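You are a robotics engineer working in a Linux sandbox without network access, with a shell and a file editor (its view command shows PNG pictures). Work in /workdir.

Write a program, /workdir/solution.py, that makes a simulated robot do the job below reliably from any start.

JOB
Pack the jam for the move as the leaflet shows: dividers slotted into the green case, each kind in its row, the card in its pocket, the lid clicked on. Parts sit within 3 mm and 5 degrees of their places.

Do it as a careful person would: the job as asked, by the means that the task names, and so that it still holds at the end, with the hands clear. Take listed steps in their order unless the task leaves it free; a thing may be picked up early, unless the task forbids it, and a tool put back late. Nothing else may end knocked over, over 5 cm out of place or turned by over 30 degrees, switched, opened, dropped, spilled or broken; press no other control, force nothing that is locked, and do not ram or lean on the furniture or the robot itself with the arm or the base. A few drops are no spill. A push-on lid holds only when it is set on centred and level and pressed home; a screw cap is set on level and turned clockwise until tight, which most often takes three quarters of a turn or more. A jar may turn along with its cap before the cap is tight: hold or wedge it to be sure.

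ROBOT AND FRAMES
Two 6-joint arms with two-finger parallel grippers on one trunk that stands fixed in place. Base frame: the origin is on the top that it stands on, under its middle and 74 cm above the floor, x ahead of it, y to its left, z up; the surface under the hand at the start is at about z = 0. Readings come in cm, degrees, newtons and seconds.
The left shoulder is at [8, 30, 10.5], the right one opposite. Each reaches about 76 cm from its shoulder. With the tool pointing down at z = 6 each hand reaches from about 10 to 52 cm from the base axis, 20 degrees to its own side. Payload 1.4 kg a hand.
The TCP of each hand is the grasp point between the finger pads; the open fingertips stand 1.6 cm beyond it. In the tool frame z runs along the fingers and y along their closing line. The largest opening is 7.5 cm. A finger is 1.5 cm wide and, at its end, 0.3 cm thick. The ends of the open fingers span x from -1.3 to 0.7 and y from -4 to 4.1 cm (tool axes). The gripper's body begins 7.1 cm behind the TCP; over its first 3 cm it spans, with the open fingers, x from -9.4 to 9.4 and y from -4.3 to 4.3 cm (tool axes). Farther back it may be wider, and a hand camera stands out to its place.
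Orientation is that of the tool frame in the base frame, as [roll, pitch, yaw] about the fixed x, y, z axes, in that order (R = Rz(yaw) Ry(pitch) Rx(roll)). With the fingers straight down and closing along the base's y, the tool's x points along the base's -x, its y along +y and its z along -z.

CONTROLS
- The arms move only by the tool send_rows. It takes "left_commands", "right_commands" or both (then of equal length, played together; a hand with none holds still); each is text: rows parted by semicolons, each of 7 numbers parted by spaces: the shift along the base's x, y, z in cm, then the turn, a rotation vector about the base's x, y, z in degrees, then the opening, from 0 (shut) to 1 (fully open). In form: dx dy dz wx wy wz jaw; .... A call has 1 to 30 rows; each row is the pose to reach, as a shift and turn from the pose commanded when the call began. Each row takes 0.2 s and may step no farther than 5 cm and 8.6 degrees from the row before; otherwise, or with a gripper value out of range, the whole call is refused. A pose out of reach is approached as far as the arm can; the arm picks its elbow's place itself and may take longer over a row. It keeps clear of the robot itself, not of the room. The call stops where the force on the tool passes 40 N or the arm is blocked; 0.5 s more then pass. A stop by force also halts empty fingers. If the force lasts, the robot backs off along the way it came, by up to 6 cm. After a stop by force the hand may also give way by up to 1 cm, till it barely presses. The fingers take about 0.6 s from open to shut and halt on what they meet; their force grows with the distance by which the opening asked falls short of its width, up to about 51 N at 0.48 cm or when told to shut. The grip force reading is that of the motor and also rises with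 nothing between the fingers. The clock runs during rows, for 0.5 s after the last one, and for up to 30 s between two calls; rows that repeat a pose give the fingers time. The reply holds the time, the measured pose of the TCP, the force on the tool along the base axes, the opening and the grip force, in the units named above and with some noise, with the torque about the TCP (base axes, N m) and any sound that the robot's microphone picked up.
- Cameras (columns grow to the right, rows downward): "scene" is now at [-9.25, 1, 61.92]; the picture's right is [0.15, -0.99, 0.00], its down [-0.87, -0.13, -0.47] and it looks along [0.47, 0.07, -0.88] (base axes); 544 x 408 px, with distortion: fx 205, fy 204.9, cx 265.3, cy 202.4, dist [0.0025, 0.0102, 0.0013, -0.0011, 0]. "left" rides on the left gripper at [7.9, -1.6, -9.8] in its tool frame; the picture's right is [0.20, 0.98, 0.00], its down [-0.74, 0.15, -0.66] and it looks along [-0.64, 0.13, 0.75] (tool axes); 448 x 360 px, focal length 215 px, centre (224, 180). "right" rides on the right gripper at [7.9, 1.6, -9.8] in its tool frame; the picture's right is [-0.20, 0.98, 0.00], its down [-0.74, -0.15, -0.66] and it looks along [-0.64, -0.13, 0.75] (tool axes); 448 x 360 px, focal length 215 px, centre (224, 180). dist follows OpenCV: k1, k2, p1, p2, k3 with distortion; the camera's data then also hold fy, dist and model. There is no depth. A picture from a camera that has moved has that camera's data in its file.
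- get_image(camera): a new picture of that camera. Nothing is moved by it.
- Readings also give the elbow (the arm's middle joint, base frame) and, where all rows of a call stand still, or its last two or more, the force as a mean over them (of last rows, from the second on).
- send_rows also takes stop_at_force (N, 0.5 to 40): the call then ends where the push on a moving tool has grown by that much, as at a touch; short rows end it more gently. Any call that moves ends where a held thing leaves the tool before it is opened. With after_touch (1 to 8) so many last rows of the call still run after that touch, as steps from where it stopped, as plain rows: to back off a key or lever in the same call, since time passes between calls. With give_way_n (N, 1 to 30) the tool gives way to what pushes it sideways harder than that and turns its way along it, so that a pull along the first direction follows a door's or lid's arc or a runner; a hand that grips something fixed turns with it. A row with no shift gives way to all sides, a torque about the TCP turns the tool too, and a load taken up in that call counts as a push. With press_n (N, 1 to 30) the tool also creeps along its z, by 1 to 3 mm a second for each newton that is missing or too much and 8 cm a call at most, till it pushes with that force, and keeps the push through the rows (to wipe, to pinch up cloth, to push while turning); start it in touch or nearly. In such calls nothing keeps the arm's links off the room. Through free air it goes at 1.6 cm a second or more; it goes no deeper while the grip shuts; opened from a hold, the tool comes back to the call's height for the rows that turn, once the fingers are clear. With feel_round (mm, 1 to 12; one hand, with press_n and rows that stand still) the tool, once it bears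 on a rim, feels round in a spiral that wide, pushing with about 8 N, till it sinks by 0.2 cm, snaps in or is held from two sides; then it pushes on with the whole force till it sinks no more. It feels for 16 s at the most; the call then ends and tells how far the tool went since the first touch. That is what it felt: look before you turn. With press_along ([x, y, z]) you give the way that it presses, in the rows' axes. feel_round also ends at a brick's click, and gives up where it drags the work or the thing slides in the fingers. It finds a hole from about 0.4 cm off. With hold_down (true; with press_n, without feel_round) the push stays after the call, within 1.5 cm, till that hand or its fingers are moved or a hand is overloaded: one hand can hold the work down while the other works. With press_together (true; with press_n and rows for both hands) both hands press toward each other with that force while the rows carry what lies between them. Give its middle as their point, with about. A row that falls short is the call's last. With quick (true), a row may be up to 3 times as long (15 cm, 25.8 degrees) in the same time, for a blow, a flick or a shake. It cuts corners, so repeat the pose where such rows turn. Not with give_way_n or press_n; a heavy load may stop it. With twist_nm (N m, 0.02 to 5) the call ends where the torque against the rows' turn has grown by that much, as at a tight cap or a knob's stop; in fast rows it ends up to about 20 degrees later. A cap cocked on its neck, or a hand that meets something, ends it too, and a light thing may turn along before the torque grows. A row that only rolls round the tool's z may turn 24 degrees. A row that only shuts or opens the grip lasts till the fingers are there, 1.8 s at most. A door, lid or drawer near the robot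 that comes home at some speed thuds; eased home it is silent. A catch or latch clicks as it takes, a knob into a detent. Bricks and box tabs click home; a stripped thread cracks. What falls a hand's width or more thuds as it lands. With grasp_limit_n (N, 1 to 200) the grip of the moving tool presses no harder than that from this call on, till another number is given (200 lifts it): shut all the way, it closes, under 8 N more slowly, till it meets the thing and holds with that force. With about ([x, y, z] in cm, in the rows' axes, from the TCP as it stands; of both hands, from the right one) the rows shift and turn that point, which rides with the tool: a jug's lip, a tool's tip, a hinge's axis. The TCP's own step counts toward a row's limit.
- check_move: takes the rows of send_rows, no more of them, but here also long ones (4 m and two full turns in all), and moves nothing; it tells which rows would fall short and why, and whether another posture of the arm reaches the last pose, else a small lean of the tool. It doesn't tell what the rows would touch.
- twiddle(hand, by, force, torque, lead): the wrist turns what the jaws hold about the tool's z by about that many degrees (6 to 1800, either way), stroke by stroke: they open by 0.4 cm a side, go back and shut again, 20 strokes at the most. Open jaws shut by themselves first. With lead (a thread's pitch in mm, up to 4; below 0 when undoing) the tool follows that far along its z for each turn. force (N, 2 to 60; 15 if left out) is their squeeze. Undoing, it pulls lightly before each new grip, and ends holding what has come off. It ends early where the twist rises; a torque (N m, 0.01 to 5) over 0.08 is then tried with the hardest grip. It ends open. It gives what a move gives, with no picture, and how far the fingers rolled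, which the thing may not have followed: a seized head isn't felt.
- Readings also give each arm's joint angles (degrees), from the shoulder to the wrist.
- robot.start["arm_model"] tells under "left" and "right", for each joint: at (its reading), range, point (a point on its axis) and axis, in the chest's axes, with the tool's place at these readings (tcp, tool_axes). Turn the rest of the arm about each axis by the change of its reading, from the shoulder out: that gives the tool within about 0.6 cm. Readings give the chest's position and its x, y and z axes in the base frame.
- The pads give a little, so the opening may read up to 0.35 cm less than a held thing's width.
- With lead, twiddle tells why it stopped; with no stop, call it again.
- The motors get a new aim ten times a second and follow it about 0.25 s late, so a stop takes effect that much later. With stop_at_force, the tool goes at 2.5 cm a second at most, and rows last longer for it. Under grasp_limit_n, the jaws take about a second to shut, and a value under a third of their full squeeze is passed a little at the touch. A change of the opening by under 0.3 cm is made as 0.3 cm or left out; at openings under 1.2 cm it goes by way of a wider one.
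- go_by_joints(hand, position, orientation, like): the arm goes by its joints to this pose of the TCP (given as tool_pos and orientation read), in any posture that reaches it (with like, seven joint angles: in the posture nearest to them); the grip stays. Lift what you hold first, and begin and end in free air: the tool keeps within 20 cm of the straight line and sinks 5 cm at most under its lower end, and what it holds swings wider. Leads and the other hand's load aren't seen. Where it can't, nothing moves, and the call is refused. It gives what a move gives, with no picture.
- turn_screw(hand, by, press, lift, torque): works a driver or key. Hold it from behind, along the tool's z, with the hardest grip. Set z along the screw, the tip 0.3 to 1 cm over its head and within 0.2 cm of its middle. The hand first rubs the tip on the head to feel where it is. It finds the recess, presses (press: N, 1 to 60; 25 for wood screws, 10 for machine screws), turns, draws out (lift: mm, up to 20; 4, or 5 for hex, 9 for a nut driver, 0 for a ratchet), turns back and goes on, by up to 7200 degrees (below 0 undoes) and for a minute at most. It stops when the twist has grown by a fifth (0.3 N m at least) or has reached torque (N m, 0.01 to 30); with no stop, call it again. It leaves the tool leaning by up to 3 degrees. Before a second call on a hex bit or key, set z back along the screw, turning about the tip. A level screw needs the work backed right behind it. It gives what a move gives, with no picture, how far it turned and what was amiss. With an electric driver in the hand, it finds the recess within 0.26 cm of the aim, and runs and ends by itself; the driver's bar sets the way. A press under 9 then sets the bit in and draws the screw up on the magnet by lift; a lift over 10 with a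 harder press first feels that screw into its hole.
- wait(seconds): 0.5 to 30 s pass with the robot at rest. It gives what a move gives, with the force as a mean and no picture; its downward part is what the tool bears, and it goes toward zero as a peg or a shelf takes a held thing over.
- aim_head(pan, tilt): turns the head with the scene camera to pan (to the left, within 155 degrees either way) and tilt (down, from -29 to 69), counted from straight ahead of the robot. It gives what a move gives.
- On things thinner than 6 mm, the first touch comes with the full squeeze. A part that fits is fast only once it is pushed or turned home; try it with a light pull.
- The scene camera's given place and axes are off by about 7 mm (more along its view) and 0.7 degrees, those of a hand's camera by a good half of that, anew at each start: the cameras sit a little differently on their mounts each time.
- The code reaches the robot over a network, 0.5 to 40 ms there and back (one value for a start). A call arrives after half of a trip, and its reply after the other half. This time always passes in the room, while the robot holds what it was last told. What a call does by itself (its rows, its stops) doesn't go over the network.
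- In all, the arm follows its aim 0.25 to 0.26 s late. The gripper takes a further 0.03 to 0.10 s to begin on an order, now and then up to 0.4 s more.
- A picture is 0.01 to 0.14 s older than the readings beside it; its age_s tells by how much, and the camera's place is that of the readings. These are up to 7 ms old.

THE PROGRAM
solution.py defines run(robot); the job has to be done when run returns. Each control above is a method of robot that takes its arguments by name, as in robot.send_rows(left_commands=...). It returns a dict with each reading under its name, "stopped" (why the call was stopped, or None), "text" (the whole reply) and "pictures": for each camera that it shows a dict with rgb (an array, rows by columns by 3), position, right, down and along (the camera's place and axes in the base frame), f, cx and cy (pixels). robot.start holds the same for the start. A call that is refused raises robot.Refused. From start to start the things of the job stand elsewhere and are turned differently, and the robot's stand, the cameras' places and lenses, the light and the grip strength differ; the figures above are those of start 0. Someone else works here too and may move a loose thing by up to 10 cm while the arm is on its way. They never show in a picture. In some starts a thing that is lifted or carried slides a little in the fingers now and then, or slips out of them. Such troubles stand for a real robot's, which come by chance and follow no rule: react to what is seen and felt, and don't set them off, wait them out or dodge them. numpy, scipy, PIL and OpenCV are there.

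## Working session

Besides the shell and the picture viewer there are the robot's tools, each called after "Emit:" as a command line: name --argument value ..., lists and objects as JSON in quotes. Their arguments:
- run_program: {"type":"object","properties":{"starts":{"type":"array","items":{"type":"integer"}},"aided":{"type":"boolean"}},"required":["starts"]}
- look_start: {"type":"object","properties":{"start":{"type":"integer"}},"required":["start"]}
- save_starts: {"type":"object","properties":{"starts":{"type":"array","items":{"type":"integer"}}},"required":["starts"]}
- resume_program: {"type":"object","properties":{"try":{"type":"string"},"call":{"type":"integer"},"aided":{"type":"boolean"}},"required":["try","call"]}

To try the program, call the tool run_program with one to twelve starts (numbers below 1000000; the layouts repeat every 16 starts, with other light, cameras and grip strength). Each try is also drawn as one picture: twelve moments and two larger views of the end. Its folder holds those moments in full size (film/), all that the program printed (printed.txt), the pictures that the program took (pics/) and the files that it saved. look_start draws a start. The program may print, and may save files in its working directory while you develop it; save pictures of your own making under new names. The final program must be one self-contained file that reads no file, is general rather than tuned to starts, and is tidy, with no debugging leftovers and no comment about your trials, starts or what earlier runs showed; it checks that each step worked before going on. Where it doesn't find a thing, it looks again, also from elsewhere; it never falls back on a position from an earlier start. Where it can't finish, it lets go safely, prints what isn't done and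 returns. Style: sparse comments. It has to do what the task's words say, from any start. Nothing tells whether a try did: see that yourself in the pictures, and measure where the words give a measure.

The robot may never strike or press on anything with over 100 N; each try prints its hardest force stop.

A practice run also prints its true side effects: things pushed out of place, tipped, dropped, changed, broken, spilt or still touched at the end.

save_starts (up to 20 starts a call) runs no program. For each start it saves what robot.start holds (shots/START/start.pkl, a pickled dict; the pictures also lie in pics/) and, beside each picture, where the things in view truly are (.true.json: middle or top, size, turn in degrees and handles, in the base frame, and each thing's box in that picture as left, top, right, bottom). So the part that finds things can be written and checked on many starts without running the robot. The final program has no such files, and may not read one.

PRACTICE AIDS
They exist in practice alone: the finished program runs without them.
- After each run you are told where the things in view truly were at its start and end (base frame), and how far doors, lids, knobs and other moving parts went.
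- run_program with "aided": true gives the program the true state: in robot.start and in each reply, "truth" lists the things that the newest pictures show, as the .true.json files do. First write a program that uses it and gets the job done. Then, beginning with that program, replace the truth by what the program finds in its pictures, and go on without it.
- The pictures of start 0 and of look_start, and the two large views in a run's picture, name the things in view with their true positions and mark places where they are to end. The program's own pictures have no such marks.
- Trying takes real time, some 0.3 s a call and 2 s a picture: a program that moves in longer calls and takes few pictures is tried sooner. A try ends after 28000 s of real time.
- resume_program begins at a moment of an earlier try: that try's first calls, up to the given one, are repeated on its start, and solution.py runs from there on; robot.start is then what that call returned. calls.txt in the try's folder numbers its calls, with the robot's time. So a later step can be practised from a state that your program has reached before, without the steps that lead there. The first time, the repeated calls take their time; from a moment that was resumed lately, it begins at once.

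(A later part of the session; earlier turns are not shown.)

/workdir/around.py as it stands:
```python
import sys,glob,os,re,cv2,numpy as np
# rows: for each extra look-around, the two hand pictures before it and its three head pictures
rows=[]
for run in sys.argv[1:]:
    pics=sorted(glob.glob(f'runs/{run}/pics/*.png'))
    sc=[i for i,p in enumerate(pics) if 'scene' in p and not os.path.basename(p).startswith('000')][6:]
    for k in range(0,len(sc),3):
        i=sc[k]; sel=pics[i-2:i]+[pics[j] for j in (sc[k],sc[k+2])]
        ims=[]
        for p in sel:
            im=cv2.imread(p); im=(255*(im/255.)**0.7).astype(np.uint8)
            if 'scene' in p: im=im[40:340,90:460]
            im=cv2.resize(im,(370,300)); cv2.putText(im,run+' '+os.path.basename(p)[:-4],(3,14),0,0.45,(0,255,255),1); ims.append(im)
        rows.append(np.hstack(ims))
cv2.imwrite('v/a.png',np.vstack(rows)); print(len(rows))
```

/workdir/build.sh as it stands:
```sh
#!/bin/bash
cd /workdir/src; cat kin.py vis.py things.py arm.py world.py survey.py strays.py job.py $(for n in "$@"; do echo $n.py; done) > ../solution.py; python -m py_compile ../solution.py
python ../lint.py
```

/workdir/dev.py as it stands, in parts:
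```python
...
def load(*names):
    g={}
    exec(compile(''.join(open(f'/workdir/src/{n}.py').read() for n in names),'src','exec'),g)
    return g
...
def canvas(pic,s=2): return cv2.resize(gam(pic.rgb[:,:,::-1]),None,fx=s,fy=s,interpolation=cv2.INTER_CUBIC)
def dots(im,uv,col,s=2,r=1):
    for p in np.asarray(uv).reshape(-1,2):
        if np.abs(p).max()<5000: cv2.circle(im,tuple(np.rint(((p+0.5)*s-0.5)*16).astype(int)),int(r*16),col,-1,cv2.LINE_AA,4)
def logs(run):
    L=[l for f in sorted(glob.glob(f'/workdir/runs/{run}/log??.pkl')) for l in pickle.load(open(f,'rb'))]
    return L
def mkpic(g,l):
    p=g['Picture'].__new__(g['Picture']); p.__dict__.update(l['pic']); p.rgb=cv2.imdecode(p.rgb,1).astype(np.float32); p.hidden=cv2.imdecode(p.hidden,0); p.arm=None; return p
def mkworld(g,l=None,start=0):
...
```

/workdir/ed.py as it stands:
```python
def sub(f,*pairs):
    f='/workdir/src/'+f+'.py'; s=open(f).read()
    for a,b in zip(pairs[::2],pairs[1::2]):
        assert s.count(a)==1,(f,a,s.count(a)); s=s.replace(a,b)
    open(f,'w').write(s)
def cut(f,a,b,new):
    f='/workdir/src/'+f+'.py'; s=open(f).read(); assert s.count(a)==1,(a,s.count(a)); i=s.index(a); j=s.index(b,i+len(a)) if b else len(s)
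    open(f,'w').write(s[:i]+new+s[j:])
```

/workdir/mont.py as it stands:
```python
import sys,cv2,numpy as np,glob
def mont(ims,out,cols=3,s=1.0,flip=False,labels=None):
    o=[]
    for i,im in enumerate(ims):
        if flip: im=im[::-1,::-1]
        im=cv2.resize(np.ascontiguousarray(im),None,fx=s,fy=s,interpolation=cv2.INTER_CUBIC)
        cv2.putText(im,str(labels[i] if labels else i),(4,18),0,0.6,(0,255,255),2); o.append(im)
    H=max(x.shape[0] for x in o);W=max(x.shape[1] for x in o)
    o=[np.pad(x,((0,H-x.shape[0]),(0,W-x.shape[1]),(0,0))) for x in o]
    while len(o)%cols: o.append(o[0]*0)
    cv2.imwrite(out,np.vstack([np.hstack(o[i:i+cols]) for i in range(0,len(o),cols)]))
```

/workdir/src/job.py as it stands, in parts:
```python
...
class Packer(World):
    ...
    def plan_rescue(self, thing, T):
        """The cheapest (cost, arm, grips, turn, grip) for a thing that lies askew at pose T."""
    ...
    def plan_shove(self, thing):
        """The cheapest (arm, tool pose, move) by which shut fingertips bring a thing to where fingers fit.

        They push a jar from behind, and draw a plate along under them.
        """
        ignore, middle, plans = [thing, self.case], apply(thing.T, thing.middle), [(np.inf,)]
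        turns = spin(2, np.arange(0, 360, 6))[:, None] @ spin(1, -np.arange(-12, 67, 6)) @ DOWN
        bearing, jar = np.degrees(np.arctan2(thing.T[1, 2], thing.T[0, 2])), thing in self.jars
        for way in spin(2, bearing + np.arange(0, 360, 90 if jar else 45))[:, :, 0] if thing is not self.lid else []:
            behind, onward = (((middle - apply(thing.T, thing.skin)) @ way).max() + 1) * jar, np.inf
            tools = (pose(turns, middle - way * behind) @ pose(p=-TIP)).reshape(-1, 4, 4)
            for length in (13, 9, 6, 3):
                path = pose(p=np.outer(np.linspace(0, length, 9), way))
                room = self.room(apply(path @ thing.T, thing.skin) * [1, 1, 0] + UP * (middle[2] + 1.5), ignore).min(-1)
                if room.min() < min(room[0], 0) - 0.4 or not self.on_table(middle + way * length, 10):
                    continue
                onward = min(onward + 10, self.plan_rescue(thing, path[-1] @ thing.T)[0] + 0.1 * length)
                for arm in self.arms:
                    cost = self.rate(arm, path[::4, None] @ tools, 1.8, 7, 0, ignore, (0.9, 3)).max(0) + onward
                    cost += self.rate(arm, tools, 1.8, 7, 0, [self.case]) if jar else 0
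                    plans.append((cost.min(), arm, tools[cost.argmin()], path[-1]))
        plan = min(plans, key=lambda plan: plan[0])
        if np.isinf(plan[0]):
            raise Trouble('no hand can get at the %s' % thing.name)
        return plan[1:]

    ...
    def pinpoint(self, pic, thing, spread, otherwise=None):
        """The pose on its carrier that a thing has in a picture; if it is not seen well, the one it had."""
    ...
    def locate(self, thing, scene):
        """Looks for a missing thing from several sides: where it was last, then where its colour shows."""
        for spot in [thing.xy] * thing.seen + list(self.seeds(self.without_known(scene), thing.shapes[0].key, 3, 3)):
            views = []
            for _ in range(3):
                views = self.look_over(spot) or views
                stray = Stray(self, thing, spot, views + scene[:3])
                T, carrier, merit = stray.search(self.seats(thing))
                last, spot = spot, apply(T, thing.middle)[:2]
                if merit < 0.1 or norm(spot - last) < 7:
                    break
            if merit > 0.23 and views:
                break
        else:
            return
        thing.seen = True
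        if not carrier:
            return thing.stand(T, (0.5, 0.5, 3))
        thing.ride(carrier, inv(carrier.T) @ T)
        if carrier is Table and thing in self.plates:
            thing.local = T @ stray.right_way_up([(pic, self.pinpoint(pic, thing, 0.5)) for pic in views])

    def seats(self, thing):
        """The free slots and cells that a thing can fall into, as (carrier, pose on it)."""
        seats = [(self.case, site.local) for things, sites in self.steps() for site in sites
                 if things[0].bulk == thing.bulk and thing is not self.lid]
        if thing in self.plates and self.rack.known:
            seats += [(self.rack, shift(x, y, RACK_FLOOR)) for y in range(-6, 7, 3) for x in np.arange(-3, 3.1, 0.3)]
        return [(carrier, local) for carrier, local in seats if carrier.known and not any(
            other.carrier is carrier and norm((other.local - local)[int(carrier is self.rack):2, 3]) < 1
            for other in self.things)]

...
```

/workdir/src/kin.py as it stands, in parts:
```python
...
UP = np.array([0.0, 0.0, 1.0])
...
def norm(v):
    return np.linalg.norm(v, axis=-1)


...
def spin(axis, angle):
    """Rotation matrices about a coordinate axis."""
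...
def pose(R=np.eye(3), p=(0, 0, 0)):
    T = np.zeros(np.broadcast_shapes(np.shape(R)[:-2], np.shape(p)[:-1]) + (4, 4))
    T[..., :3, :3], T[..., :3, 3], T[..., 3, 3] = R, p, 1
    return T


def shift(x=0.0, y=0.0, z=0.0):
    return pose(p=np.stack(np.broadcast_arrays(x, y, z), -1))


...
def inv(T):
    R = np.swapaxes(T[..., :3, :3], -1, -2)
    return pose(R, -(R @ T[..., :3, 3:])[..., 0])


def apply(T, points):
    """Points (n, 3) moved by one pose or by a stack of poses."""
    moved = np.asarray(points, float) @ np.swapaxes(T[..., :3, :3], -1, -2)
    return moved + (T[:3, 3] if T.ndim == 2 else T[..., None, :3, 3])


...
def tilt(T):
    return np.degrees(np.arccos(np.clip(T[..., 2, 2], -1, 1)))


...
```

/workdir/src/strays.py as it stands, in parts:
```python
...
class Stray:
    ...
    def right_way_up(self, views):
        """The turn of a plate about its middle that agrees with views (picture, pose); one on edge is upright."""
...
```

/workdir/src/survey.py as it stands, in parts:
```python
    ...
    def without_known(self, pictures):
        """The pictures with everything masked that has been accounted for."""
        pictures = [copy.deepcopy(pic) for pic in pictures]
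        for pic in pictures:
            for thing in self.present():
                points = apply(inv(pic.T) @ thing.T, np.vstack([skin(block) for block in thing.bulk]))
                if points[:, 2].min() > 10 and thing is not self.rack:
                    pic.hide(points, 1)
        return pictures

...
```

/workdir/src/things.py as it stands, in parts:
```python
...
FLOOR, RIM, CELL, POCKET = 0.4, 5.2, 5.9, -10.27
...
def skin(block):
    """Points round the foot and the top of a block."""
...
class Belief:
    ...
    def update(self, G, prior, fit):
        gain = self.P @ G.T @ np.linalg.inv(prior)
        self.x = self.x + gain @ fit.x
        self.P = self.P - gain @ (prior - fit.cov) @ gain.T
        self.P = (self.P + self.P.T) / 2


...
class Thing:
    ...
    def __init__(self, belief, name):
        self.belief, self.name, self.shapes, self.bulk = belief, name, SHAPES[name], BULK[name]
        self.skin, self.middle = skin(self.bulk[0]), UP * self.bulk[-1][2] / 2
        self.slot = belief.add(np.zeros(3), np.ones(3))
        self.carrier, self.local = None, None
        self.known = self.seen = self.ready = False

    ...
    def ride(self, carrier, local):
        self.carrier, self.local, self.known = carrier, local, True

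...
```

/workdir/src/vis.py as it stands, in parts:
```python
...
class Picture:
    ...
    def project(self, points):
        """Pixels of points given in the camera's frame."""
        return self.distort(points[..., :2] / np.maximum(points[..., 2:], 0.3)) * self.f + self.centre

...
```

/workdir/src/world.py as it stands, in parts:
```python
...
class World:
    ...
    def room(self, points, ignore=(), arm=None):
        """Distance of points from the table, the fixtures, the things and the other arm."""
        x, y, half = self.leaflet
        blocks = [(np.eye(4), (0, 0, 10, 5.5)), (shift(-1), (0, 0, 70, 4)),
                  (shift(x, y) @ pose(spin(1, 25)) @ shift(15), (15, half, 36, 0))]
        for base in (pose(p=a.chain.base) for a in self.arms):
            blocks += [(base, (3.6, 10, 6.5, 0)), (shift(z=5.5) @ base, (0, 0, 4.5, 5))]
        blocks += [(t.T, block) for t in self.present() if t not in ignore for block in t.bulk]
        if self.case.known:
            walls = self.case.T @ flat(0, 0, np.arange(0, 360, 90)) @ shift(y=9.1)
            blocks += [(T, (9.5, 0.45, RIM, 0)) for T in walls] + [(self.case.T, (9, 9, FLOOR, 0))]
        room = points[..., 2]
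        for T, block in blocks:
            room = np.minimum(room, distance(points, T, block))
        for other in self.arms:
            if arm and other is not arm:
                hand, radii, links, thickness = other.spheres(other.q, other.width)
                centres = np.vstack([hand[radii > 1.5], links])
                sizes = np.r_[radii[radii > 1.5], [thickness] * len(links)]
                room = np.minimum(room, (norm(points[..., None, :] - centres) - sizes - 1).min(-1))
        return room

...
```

View /workdir/v/a.png

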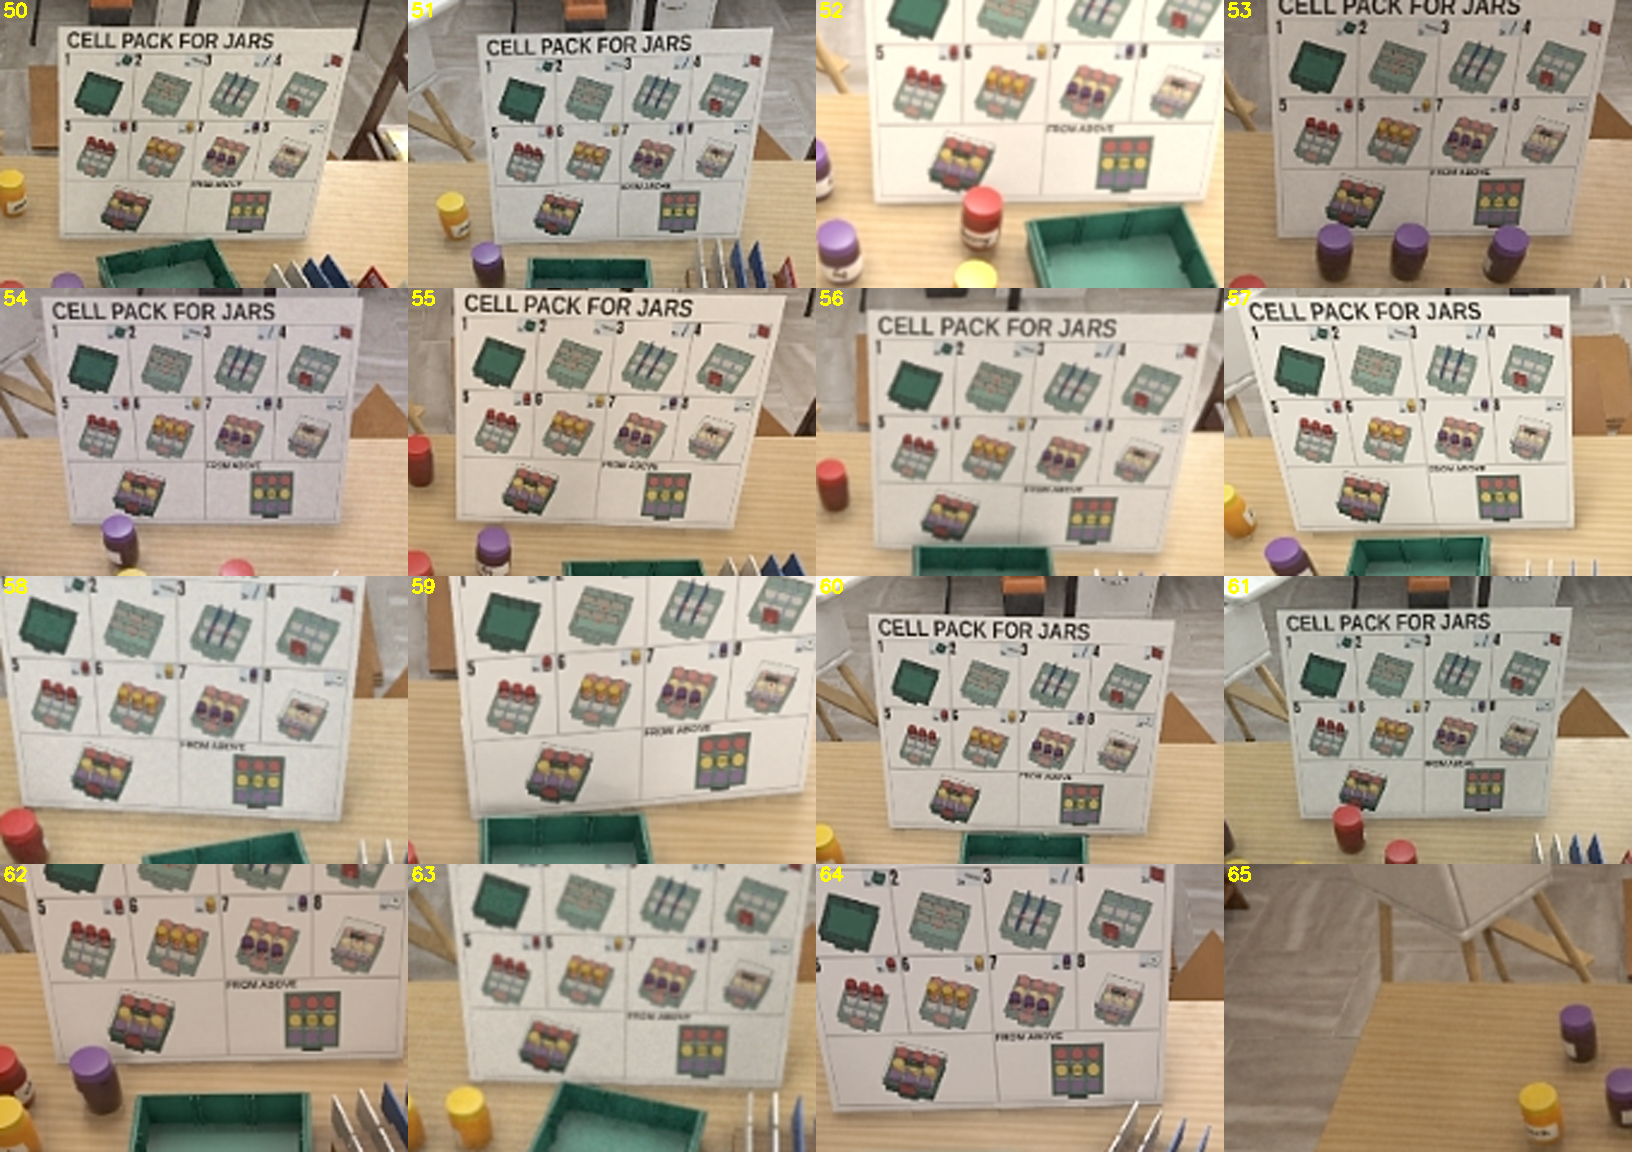

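```bash
cd /workdir && cp solution.py old/solution_039_final.py; cat src/ex6.py src/ex13.py src/ex10.py src/ex11.py ed.py; ls runs | tail -20 | tr '\n' ' '; cat runs/038*/brief.txt | cut -c1-200
```

```text
def body(w):
    hook(World, 'survey', report)
    steps = list(w.steps())
    try:
        if RESUME:
            for things, sites in steps:
                for site in sites: site.thing = next((t for t in things if t.carrier is w.case and norm(t.T[:2, 3] - site.T[:2, 3]) < 1 and abs(wrap(heading(t.T) - heading(site.T))) < 45), None)
            Packer.prepare = lambda w: None
        w.pack(steps)
    except (Trouble, w.robot.Refused) as e: print('GIVE UP', e)
    finally:
        w.finish(); w.scene_pictures(); final(w)
RESUME = None
def run(robot): debug_run(robot, body, RESUME)
RESUME = ('032_start43', 287)
# fake drops: each thing named in CHANCE falls once, some rows after its first grasp
FUSE, DONE, RNG = [None], set(), [None]
def light(r, w, arm, thing, *a):
    RNG[0] = RNG[0] or np.random.default_rng(int(abs(w.robot.start['left_force'][0] * 1e3 + w.robot.start['right_tool_pos'][2] * 1e4)) + SEED)
    FUSE[0] = None
    if id(thing) not in DONE and thing.name in CHANCE:
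        DONE.add(id(thing))
        if RNG[0].random() < CHANCE[thing.name]: FUSE[0] = int(RNG[0].uniform(3, 9) if RNG[0].random() < ROWS[0] else RNG[0].uniform(9, ROWS[1]))
hook(Packer, 'grasp', light)
plain_send = Arm.send
def send(a, path, lift=None):
    k = FUSE[0]
    if k is None or not a.held or lift is not None: return plain_send(a, path, lift)
    if k >= len(path):
        FUSE[0] -= len(path); return plain_send(a, path)
    FUSE[0] = None
    if k > 16: plain_send(a, path[:k - 16]); path, k = path[k - 16:], 16
    rest, path, held, jaw = path[k + 3:], path[:k + 3], a.held, (a.held_width + 1.2) / 7.5
    a.jaw, a.held = np.where(np.arange(len(path)) < k, 0, jaw), None
    plain_send(a, path); a.open_to(jaw * 7.5); a.open_to(0); a.held = held
    if a.width > 0.1: print('FAKE slid', a.world.robot.n); return plain_send(a, rest) if len(rest) else None
    raise Lost(a.drop(), 'FAKE fell')
Arm.send = send
def body(w):
    steps = [s for s in w.steps() if s[0][0].name not in SKIP]
    try:
        w.prepare()
        for s in steps:
            try: w.fill(*s)
            except Trouble as e:
                print('GIVE UP', e); w.finish()
                for t in s[0]:
                    if t.carrier is Table or not t.known: t.known = t.seen = False; t.carrier = None
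    except (Trouble, w.robot.Refused) as e: print('GIVE UP', e)
    finally:
        w.finish(); w.scene_pictures(); final(w)
PLATES = ['white divider', 'blue divider', 'card']
CHANCE, ROWS, SEED, SKIP = {**dict.fromkeys(KINDS, 0.25), 'lid': 0.6, **dict.fromkeys(PLATES, 0.15)}, (0.7, 16), 3, []
def sub(f,*pairs):
    f='/workdir/src/'+f+'.py'; s=open(f).read()
    for a,b in zip(pairs[::2],pairs[1::2]):
        assert s.count(a)==1,(f,a,s.count(a)); s=s.replace(a,b)
    open(f,'w').write(s)
def cut(f,a,b,new):
    f='/workdir/src/'+f+'.py'; s=open(f).read(); assert s.count(a)==1,(a,s.count(a)); i=s.index(a); j=s.index(b,i+len(a)) if b else len(s)
    open(f,'w').write(s[:i]+new+s[j:])
033_start51 033_start52 033_start53 033_start54 033_start55 034_start43 035_start43 036_start43 037_start43 038_start43 039_start56 039_start57 039_start58 039_start59 039_start60 039_start61 039_start62 039_start63 039_start64 039_start65 TROUBLE 287 the cherry jar is not found
LOCATED 312 cherry jar (array([13.3, 30.3,  2.4]), array([0., 1., 0.]), 'table') | true [ 0.86 -0.29  0.05] tilt 90/90
RESCUE inf left 0 [0.  0.  6.3] tilt 90
DRAG 312 right [-0.47  5.98] tilt 126
LOCATED 340 cherry jar (array([13. , 36.2,  2.4]), array([0., 1., 0.]), 'table') | true [ 1.17 -0.54 -0.05] tilt 90/90
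RESCUE inf left 0 [0.  0.  6.3] tilt 90
TROUBLE 340 no hand can get at the cherry jar
LOCATED 356 cherry jar (array([13.1, 36.2,  2.4]), array([0., 1., 0.]), 'table') | true [ 1.12 -0.53 -0.05] tilt 90/90
RESCUE inf left 0 [0.  0.  6.3] tilt 90
TROUBLE 356 no hand can get at the cherry jar
LOCATED 372 cherry jar (array([13.1, 36.2,  2.4]), array([0., 1., 0.]), 'table') | true [ 1.1  -0.51 -0.05] tilt 90/90
RESCUE inf left 0 [0.  0.  6.3] tilt 90
TROUBLE 372 no hand can get at the cherry jar
LOCATED 388 cherry jar (array([13.1, 36.3,  2.4]), array([0., 1., 0.]), 'table') | true [ 1.1  -0.55 -0.05] tilt 90/90
RESCUE inf left 0 [0.  0.  6.3] tilt 90
TROUBLE 388 no hand can get at the cherry jar
LOCATED 404 cherry jar (array([13.1, 36.2,  2.4]), array([0., 1., 0.]), 'table') | true [ 1.12 -0.52 -0.05] tilt 90/90
RESCUE inf left 0 [0.  0.  6.3] tilt 90
TROUBLE 404 no hand can get at the cherry jar
LOCATED 420 cherry jar (array([13.1, 36.3,  2.4]), array([0., 1., 0.]), 'table') | true [ 1.12 -0.55 -0.05] tilt 90/90
RESCUE inf left 0 [0.  0.  6.3] tilt 90
TROUBLE 420 no hand can get at the cherry jar
LOCATED 436 cherry jar (array([13.1, 36.2,  2.4]), array([0., 1., 0.]), 'table') | true [ 1.1  -0.54 -0.05] tilt 90/90
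RESCUE inf left 0 [0.  0.  6.3] tilt 90
GIVE UP no hand can get at the cherry jar
FINAL  w6 b8 w8 b6 f16 cj13 cj2493/90 cj10 pj2704 pj519 pj2051 fj1896 fj1251 fj1798 c4635
```

```bash
cd /workdir && cat > t63.py <<'EOF'
from dev import *
g=load('kin','vis','things','arm','world','survey','strays','job'); globals().update({k:g[k] for k in ('shift','pose','spin','apply','tilt','Trouble','Table','norm')})
L=logs('038_start43'); l=[l for l in L if l['n']>=341][0]
w=mkworld(g,l,43)
jar=[j for j in w.jars if not j.known][0]
for x,y in [(13.1,36.2),(14.05,36.2),(14.05,30),(14.05,24),(14.05,40),(14.05,42),(14.05,45),(14.05,20),(14.05,17),(14.05,-30)]:
  for sgn in (1,-1):
    T=pose(spin(0,-90*sgn),(x,y,2.45))@shift(z=-3.4); jar.ride(Table,T)
    r=w.plan_rescue(jar,T); out='%s %s %d rescue %.1f'%(x,y,sgn,r[0])
    if np.isinf(r[0]):
        try: a,tool,move=w.plan_shove(jar); out+=' shove %s %s tilt %.0f'%(a.name,move[:2,3],tilt(tool))
        except Trouble as e: out+=' NONE'
    print(out,flush=True)
EOF
time python t63.py
```

```text
13.1 36.2 1 rescue inf NONE
13.1 36.2 -1 rescue inf NONE
14.05 36.2 1 rescue 5.3
14.05 36.2 -1 rescue 5.2
14.05 30 1 rescue inf shove right [0. 6.] tilt 126
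14.05 30 -1 rescue inf NONE
14.05 24 1 rescue 4.9
14.05 24 -1 rescue 5.1
14.05 40 1 rescue 4.9
14.05 40 -1 rescue 5.0
14.05 42 1 rescue 4.5
14.05 42 -1 rescue 4.5
14.05 45 1 rescue 4.3
14.05 45 -1 rescue 4.5
14.05 20 1 rescue 4.7
14.05 20 -1 rescue 4.9
14.05 17 1 rescue inf shove right [13. -0.] tilt 162
14.05 17 -1 rescue 5.8
14.05 -30 1 rescue inf NONE
14.05 -30 -1 rescue inf shove left [ 0. -3.] tilt 126
real	0m50.416s
user	0m48.266s
sys	0m2.039s
```

```bash
cd /workdir && grep -n "skin(block)" src/*.py | cut -c1-170 && python - <<'EOF'
from ed import *
sub('things',"""        self.skin, self.middle = skin(self.bulk[0]), UP * self.bulk[-1][2] / 2
""","""        self.skin, self.hull = skin(self.bulk[0]), np.vstack([skin(block) for block in self.bulk])
        self.middle = UP * self.bulk[-1][2] / 2
""")
sub('survey',"np.vstack([skin(block) for block in thing.bulk]))","thing.hull)")
sub('job',"(((middle - apply(thing.T, thing.skin)) @ way).max() + 1)","(((middle - apply(thing.T, thing.hull)) @ way).max() + 1)",
"""        thing.ride(carrier, inv(carrier.T) @ T)
        if carrier is Table and thing in self.plates:
            thing.local = T @ stray.right_way_up([(pic, self.pinpoint(pic, thing, 0.5)) for pic in views])
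""","""        thing.ride(carrier, inv(carrier.T) @ T)
        if carrier is Table and thing in self.plates:
            thing.local = T @ stray.right_way_up([(pic, self.pinpoint(pic, thing, 0.5)) for pic in views])
        elif carrier is Table:
            thing.local = self.out_of_fixtures(thing) @ T

    def out_of_fixtures(self, thing):
        \"\"\"The least shift by which the measured pose of a thing ceases to overlap a fixture.\"\"\"
        steps = shift(*np.meshgrid(*[np.linspace(-1.5, 1.5, 21)] * 2)).reshape(-1, 4, 4)
        room = self.room(apply(steps @ thing.T, thing.skin) * [1, 1, 0] + UP * RIM, self.things).min(-1)
        return steps[(norm(steps[:, :3, 3]) - 3 * np.minimum(room, 0)).argmin()]
""")
EOF
sed -i 's/jar.ride(Table,T)/jar.ride(Table,T); jar.local=T=w.out_of_fixtures(jar)@T/; s/for x,y in .*/for x,y in [(13.1,36.2),(13.1,30),(13.5,27),(14.05,30),(14.05,33),(13.3,-30),(25,5)]:/; s/%(x,y,sgn,r\[0\])/%(jar.xy,y,sgn,r[0])/' t63.py; time python t63.py
```

```text
src/survey.py:77:                points = apply(inv(pic.T) @ thing.T, np.vstack([skin(block) for block in thing.bulk]))
src/things.py:43:def skin(block):
[13.1 36.2] 36.2 1 rescue inf shove left [-0. -6.] tilt 168
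[13.1 36.2] 36.2 -1 rescue inf NONE
[13.1 30. ] 30 1 rescue inf shove right [0. 6.] tilt 126
[13.1 30. ] 30 -1 rescue inf shove right [0. 6.] tilt 126
[13.5 27. ] 27 1 rescue inf shove right [0. 9.] tilt 132
[13.5 27. ] 27 -1 rescue inf shove right [0. 9.] tilt 132
[14.05 30.  ] 30 1 rescue inf shove right [0. 6.] tilt 126
[14.05 30.  ] 30 -1 rescue inf shove right [0. 6.] tilt 126
[14.05 33.  ] 33 1 rescue 9.2
[14.05 33.  ] 33 -1 rescue inf shove right [0. 3.] tilt 126
[ 13.3 -30. ] -30 1 rescue inf shove left [-0. -6.] tilt 126
[ 13.3 -30. ] -30 -1 rescue inf shove left [ 0. -6.] tilt 126
[25.  5.] 5 1 rescue 4.8
[25.  5.] 5 -1 rescue 4.5
real	1m10.641s
user	1m8.295s
sys	0m2.318s
```

```bash
cd /workdir && python - <<'EOF'
from ed import *
cut('job',"        elif carrier is Table:\n            thing.local = self.out_of_fixtures","\n    def seats","")
EOF
sed -i 's/ jar.local=T=w.out_of_fixtures(jar)@T//' t63.py; diff src/job.py old/src_039/job.py; cat > t64.py <<'EOF'
from dev import *
g=load('kin','vis','things','arm','world','survey','strays','job'); globals().update({k:g[k] for k in ('shift','pose','spin','apply','tilt','inv','norm')})
L=logs('038_start43'); ims=[]
for l in L:
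    if not 313<=l['n']<=341 or l['tag']=='scene': continue
    p=mkpic(g,l); im=canvas(p,1)
    t=np.linspace(-1,1,25)[:,None]
    for (a,b,h),col in (((3.6,10,0),(0,255,0)),((3.6,10,2),(0,255,255)),((3.6,3.6,6.5),(0,0,255))):
        P=np.vstack([np.c_[6+a*t,30+s*b+0*t,h+0*t] for s in(1,-1)]+[np.c_[6+s*a+0*t,30+b*t,h+0*t] for s in(1,-1)])
        Q=apply(inv(p.T),P); dots(im,p.project(Q[Q[:,2]>1]),col,1,0.8)
    cv2.putText(im,'%d %s'%(l['n'],l['tag']),(3,14),0,0.5,(0,255,255),1); ims.append(im)
print(len(ims)); ims=ims[:6]
cv2.imwrite('v/a.png',np.vstack([np.hstack(ims[i:i+3]) for i in (0,3)]))
EOF
python t64.py
```

```text
216c216
<             behind, onward = (((middle - apply(thing.T, thing.hull)) @ way).max() + 1) * jar, np.inf
---
>             behind, onward = (((middle - apply(thing.T, thing.skin)) @ way).max() + 1) * jar, np.inf
6
```

View /workdir/v/a.png

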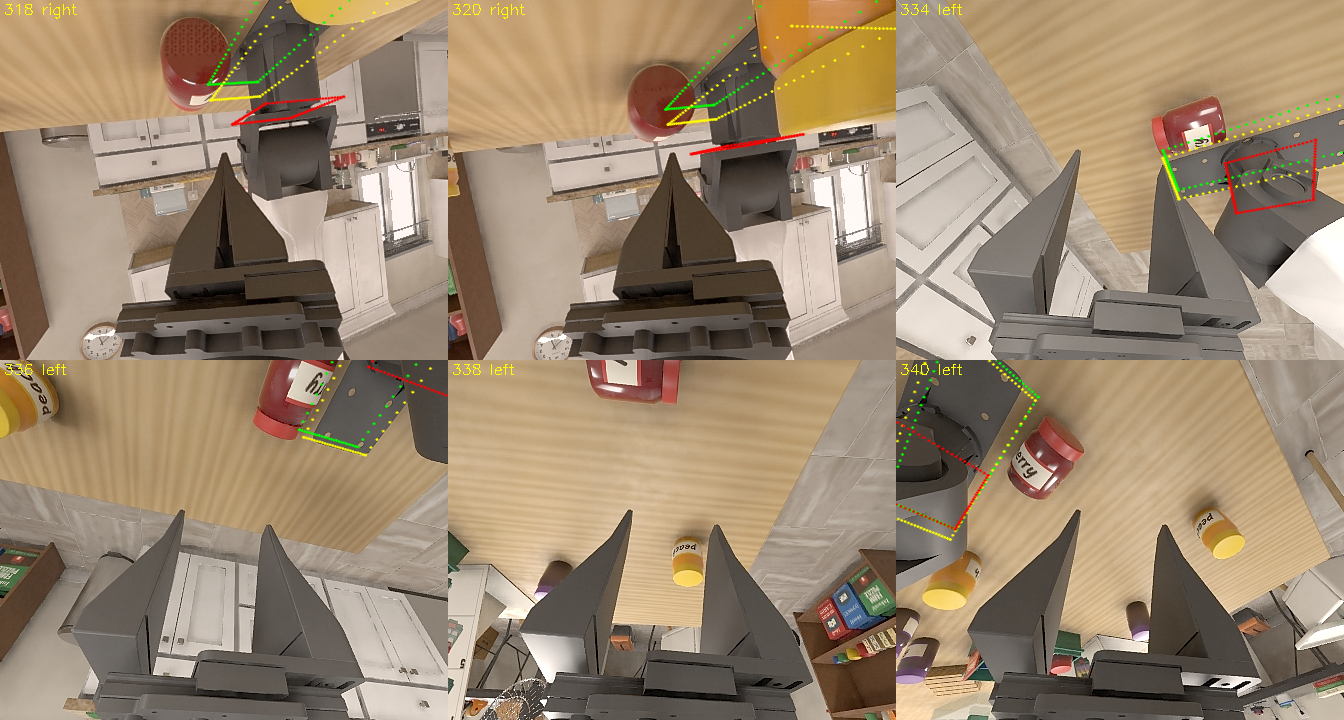

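```bash
cd /workdir && python - <<'EOF'
from ed import *
sub('world',"blocks += [(base, (3.6, 10, 6.5, 0)), (shift(z=5.5) @ base, (0, 0, 4.5, 5))]",
"blocks += [(base, (3.6, 10, 2, 0)), (base, (0, 0, 6.5, 4.2)), (shift(z=5.5) @ base, (0, 0, 4.5, 5))]")
EOF
python t63.py; ./build.sh dbg ex6 ex13
```

```text
[13.1 36.2] 36.2 1 rescue 5.5
[13.1 36.2] 36.2 -1 rescue 5.4
[13.1 30. ] 30 1 rescue inf shove right [0. 6.] tilt 126
[13.1 30. ] 30 -1 rescue inf shove right [0. 6.] tilt 126
[13.5 27. ] 27 1 rescue inf shove right [0. 9.] tilt 132
[13.5 27. ] 27 -1 rescue inf shove right [0. 9.] tilt 132
[14.05 30.  ] 30 1 rescue 8.1
[14.05 30.  ] 30 -1 rescue inf shove right [0. 6.] tilt 126
[14.05 33.  ] 33 1 rescue 7.7
[14.05 33.  ] 33 -1 rescue 6.3
[ 13.3 -30. ] -30 1 rescue inf shove left [-0. -6.] tilt 126
[ 13.3 -30. ] -30 -1 rescue inf shove left [ 0. -6.] tilt 126
[25.  5.] 5 1 rescue 4.8
[25.  5.] 5 -1 rescue 4.5
ATTR? w sum 288
```

Emit:
resume_program --try "032_start43" --call 287 --aided true

```text
start 43: the program ran to its end; ended at 1041 s after 384 calls; force stops 0; side effects: none; picture: runs/040_start43/film.png
truly, at the start (base frame, cm): jam case middle [33.3, -6.6, 2.6], turned -89.0 degrees; white divider middle [23.4, -24.2, 3.0], turned -151.0 degrees; blue divider middle [26.3, -29.4, 3.0], turned -151.0 degrees; white divider middle [24.8, -26.8, 3.0], turned -151.0 degrees; blue divider middle [27.7, -32.0, 3.0], turned -151.0 degrees; fragile card middle [29.2, -34.6, 4.2], turned -151.0 degrees; cherry jam jar middle [36.4, 12.1, 3.4], turned -40.0 degrees; cherry jam jar middle [14.9, 24.0, 3.4], turned -59.0 degrees; cherry jam jar middle [20.2, 11.1, 3.4], turned -88.0 degrees; peach jam jar middle [60.4, 21.9, 3.4],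 turned 152.0 degrees; peach jam jar middle [42.1, 37.3, 3.4], turned -63.0 degrees; peach jam jar middle [13.1, 14.8, 3.4], turned 89.0 degrees; fig jam jar middle [46.5, 18.2, 3.4], turned 43.0 degrees; fig jam jar middle [15.6, -12.4, 3.4], turned -104.0 degrees; fig jam jar middle [10.1, -3.3, 3.4], turned 77.0 degrees; clear lid middle [41.5, -52.1, 2.8], turned -19.0 degrees
truly, at the end (base frame, cm): jam case middle [33.3, -6.6, 2.6], turned -89.0 degrees; white divider middle [36.9, -6.5, 2.6], turned -89.0 degrees; blue divider middle [34.0, -9.6, 2.6], turned -178.0 degrees; white divider middle [31.0, -6.7, 2.6], turned -88.0 degrees; blue divider middle [33.8, -3.6, 2.6], turned -179.0 degrees; fragile card middle [23.7, -6.9, 3.8], turned -88.0 degrees; cherry jam jar middle [39.6, -0.5, 3.8], turned -52.0 degrees; cherry jam jar middle [39.8, -12.5, 3.8], turned 103.0 degrees; cherry jam jar middle [39.7, -6.5, 3.8], turned -116.0 degrees; peach jam jar middle [60.4, 21.9, 3.4], turned 152.0 degrees; peach jam jar middle [38.0, 42.1, 3.4], turned -65.0 degrees; peach jam jar middle [34.0, -6.7, 3.8], turned 47.0 degrees; fig jam jar middle [46.5, 18.2, 3.4], turned 43.0 degrees; fig jam jar middle [15.6, -12.4, 3.4], turned -104.0 degrees; fig jam jar middle [10.1, -3.3, 3.4], turned 77.0 degrees; clear lid middle [41.5, -52.1, 2.8], turned -19.0 degrees
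GIVE UP the fingers do not get down to the peach jar
FINAL  w6 b8 w8 b6 f16 cj13 cj15 cj10 pj2704 pj516 pj15 fj1896 fj1251 fj1798 c4635
 0 drops 11 troubles
END t=1041/717
```

```bash
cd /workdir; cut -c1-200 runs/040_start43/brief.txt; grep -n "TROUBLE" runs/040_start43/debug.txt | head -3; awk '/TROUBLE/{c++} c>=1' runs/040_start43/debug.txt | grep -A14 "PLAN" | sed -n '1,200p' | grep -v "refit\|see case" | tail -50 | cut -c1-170
```

```text
TROUBLE 287 the cherry jar is not found
LOCATED 312 cherry jar (array([13.4, 30.3,  2.4]), array([0., 1., 0.]), 'table') | true [ 0.83 -0.31  0.05] tilt 90/90
RESCUE inf left 0 [0.  0.  6.3] tilt 90
DRAG 312 right [-0.48  5.98] tilt 126
LOCATED 341 cherry jar (array([12.6, 37.2,  2.4]), array([0., 1., 0.]), 'table') | true [ 1.16 -0.47 -0.05] tilt 90/90
RESCUE 5.3 left 2 [0. 0. 3.] tilt 155
TROUBLE 353 the fingers do not get to the cherry jar
LOCATED 369 cherry jar (array([12.7, 37.2,  2.4]), array([0., 1., 0.]), 'table') | true [ 1.09 -0.49 -0.05] tilt 90/90
RESCUE 11.3 left 2 [0. 0. 3.] tilt 155
TROUBLE 381 the fingers do not get to the cherry jar
LOCATED 397 cherry jar (array([12.6, 37.2,  2.4]), array([0., 1., 0.]), 'table') | true [ 1.16 -0.5  -0.05] tilt 90/90
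RESCUE 14.9 left 0 [0.  0.  6.3] tilt 145
TROUBLE 410 the left arm is at the end of its reach
TROUBLE 472 the fingers do not get down to the peach jar
TROUBLE 530 the fingers do not get down to the peach jar
TROUBLE 552 the fingers do not get down to the peach jar
TROUBLE 574 the fingers do not get down to the peach jar
TROUBLE 596 the fingers do not get down to the peach jar
TROUBLE 618 the fingers do not get down to the peach jar
TROUBLE 640 the fingers do not get down to the peach jar
GIVE UP the fingers do not get down to the peach jar
FINAL  w6 b8 w8 b6 f16 cj13 cj15 cj10 pj2704 pj516 pj15 fj1896 fj1251 fj1798 c4635
1:TROUBLE 287 the cherry jar is not found
31:TROUBLE 353 the fingers do not get to the cherry jar
47:TROUBLE 381 the fingers do not get to the cherry jar
 SURVEY [ 51. -49. -13. -63.] [-70.  55.]  0.5/-2 1.1/-0 0.5/-2 0.6/ 0.6/ 0.7/ 0.6/ 1.1/ 1.0/ 0.1/ 0.4/ 0.8/
 CKPT 560
PLAN 2.1 left peach jar (np.int64(23), np.int64(8)) t=864/551
  564 see peach jar [ 0.14 -0.03  0.31 -0.21 -1.02 -0.01] [-0.23 -0.01  0.02] 0.84/99
  566 see peach jar [ 0.02 -0.08  0.07 -0.26 -0.29 -0.12] [0.04 0.11 0.01] 0.88/104
  settle 0.97 lift -11.73 [-0.3   0.3   0.09]
  571 see peach jar [ 0.06 -0.06  0.09 -0.21 -0.39 -0.07] [-0.01  0.05  0.01] 0.91/96
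  settle 0.79 lift -9.90 [-0.48  0.6   0.09]
TROUBLE 574 the fingers do not get down to the peach jar
 CKPT 574
 SURVEY [ 51. -49. -13. -63.] [-70.  55.]  0.5/-2 1.1/-0 0.5/-2 0.6/ 0.6/ 0.7/ 0.5/ 1.0/ 1.2/ 0.0/ 0.4/ 0.7/
 CKPT 583
PLAN 4.7 left peach jar (np.int64(23), np.int64(5)) t=901/588
  586 see peach jar [-0.01  0.02  0.01  0.09 -0.02  0.01] [ 0.01 -0.02 -0.  ] 0.78/85
  588 see peach jar [ 0.03 -0.06  0.01 -0.31 -0.13 -0.06] [-0.03  0.06  0.01] 0.85/96
  settle 1.04 lift -6.09 [-0.3  0.3  0.1]
  593 see peach jar [-0.01 -0.01  0.02 -0.1  -0.03 -0.  ] [0.02 0.   0.  ] 0.86/89
  settle 0.67 lift -5.87 [-0.49  0.6   0.12]
TROUBLE 596 the fingers do not get down to the peach jar
 CKPT 596
 SURVEY [ 51. -49. -13. -63.] [-70.  55.]  0.5/-2 1.1/-0 0.5/-2 0.6/ 0.6/ 0.7/ 0.5/ 1.0/ 1.2/ 0.0/ 0.4/ 0.7/
 CKPT 604
PLAN 4.7 left peach jar (np.int64(2), np.int64(9)) t=934/621
  608 see peach jar [ 0.08  0.05  0.18  0.18 -0.52  0.12] [-0.05 -0.16  0.  ] 0.92/109
  610 see peach jar [ 0.02 -0.07  0.04 -0.22 -0.17 -0.08] [0.   0.07 0.  ] 0.94/113
  settle 1.00 lift -5.28 [-0.3  0.3  0.3]
  615 see peach jar [ 0.   -0.03 -0.02 -0.15  0.12 -0.07] [-0.02  0.02  0.  ] 0.82/84
  settle 0.61 lift -5.18 [-0.49  0.6   0.23]
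TROUBLE 618 the fingers do not get down to the peach jar
 CKPT 618
 SURVEY [ 51. -49. -13. -63.] [-70.  55.]  0.5/-2 1.1/-0 0.5/-2 0.6/ 0.6/ 0.7/ 0.5/ 1.0/ 1.2/ 0.0/ 0.4/ 0.6/
 CKPT 627
PLAN 4.9 left peach jar (np.int64(5), np.int64(5)) t=971/657
  630 see peach jar [ 0.    0.04  0.01  0.16 -0.07  0.03] [-0.01 -0.04  0.01] 0.94/103
  632 see peach jar [ 0.02 -0.03  0.02 -0.07 -0.09 -0.04] [-0.01  0.03  0.  ] 0.93/106
  settle 0.97 lift -1.67 [-0.3   0.3   0.14]
  637 see peach jar [-0.   -0.01  0.01 -0.04 -0.02 -0.01] [0. 0. 0.] 0.90/105
  settle 0.70 lift -1.44 [-0.45  0.6   0.16]
TROUBLE 640 the fingers do not get down to the peach jar
 CKPT 640
 SURVEY [ 51. -49. -13. -63.] [-70.  55.]  0.5/-2 1.1/-0 0.5/-2 0.6/ 0.6/ 0.7/ 0.5/ 1.0/ 1.2/ 0.0/ 0.4/ 0.6/
 CKPT 648
PLAN 5.9 left peach jar (np.int64(18), np.int64(5)) t=1002/688
  652 see peach jar [ 0.05  0.04  0.11  0.04 -0.28 -0.02] [-0.02 -0.04  0.  ] 0.81/87
  654 see peach jar [ 0.    0.01  0.03 -0.07  0.01  0.02] [-0.   -0.02  0.01] 0.81/91
  settle 1.22 lift 0.35 [-0.3   0.3   0.14]
  659 see peach jar [-0.05  0.07  0.04  0.11  0.1   0.08] [ 0.02 -0.08 -0.  ] 0.79/91
  settle 0.84 lift 0.40 [-0.52  0.6   0.15]
GIVE UP the fingers do not get down to the peach jar
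FINAL  w6 b8 w8 b6 f16 cj13 cj15 cj10 pj2704 pj516 pj15 fj1896 fj1251 fj1798 c4635
```

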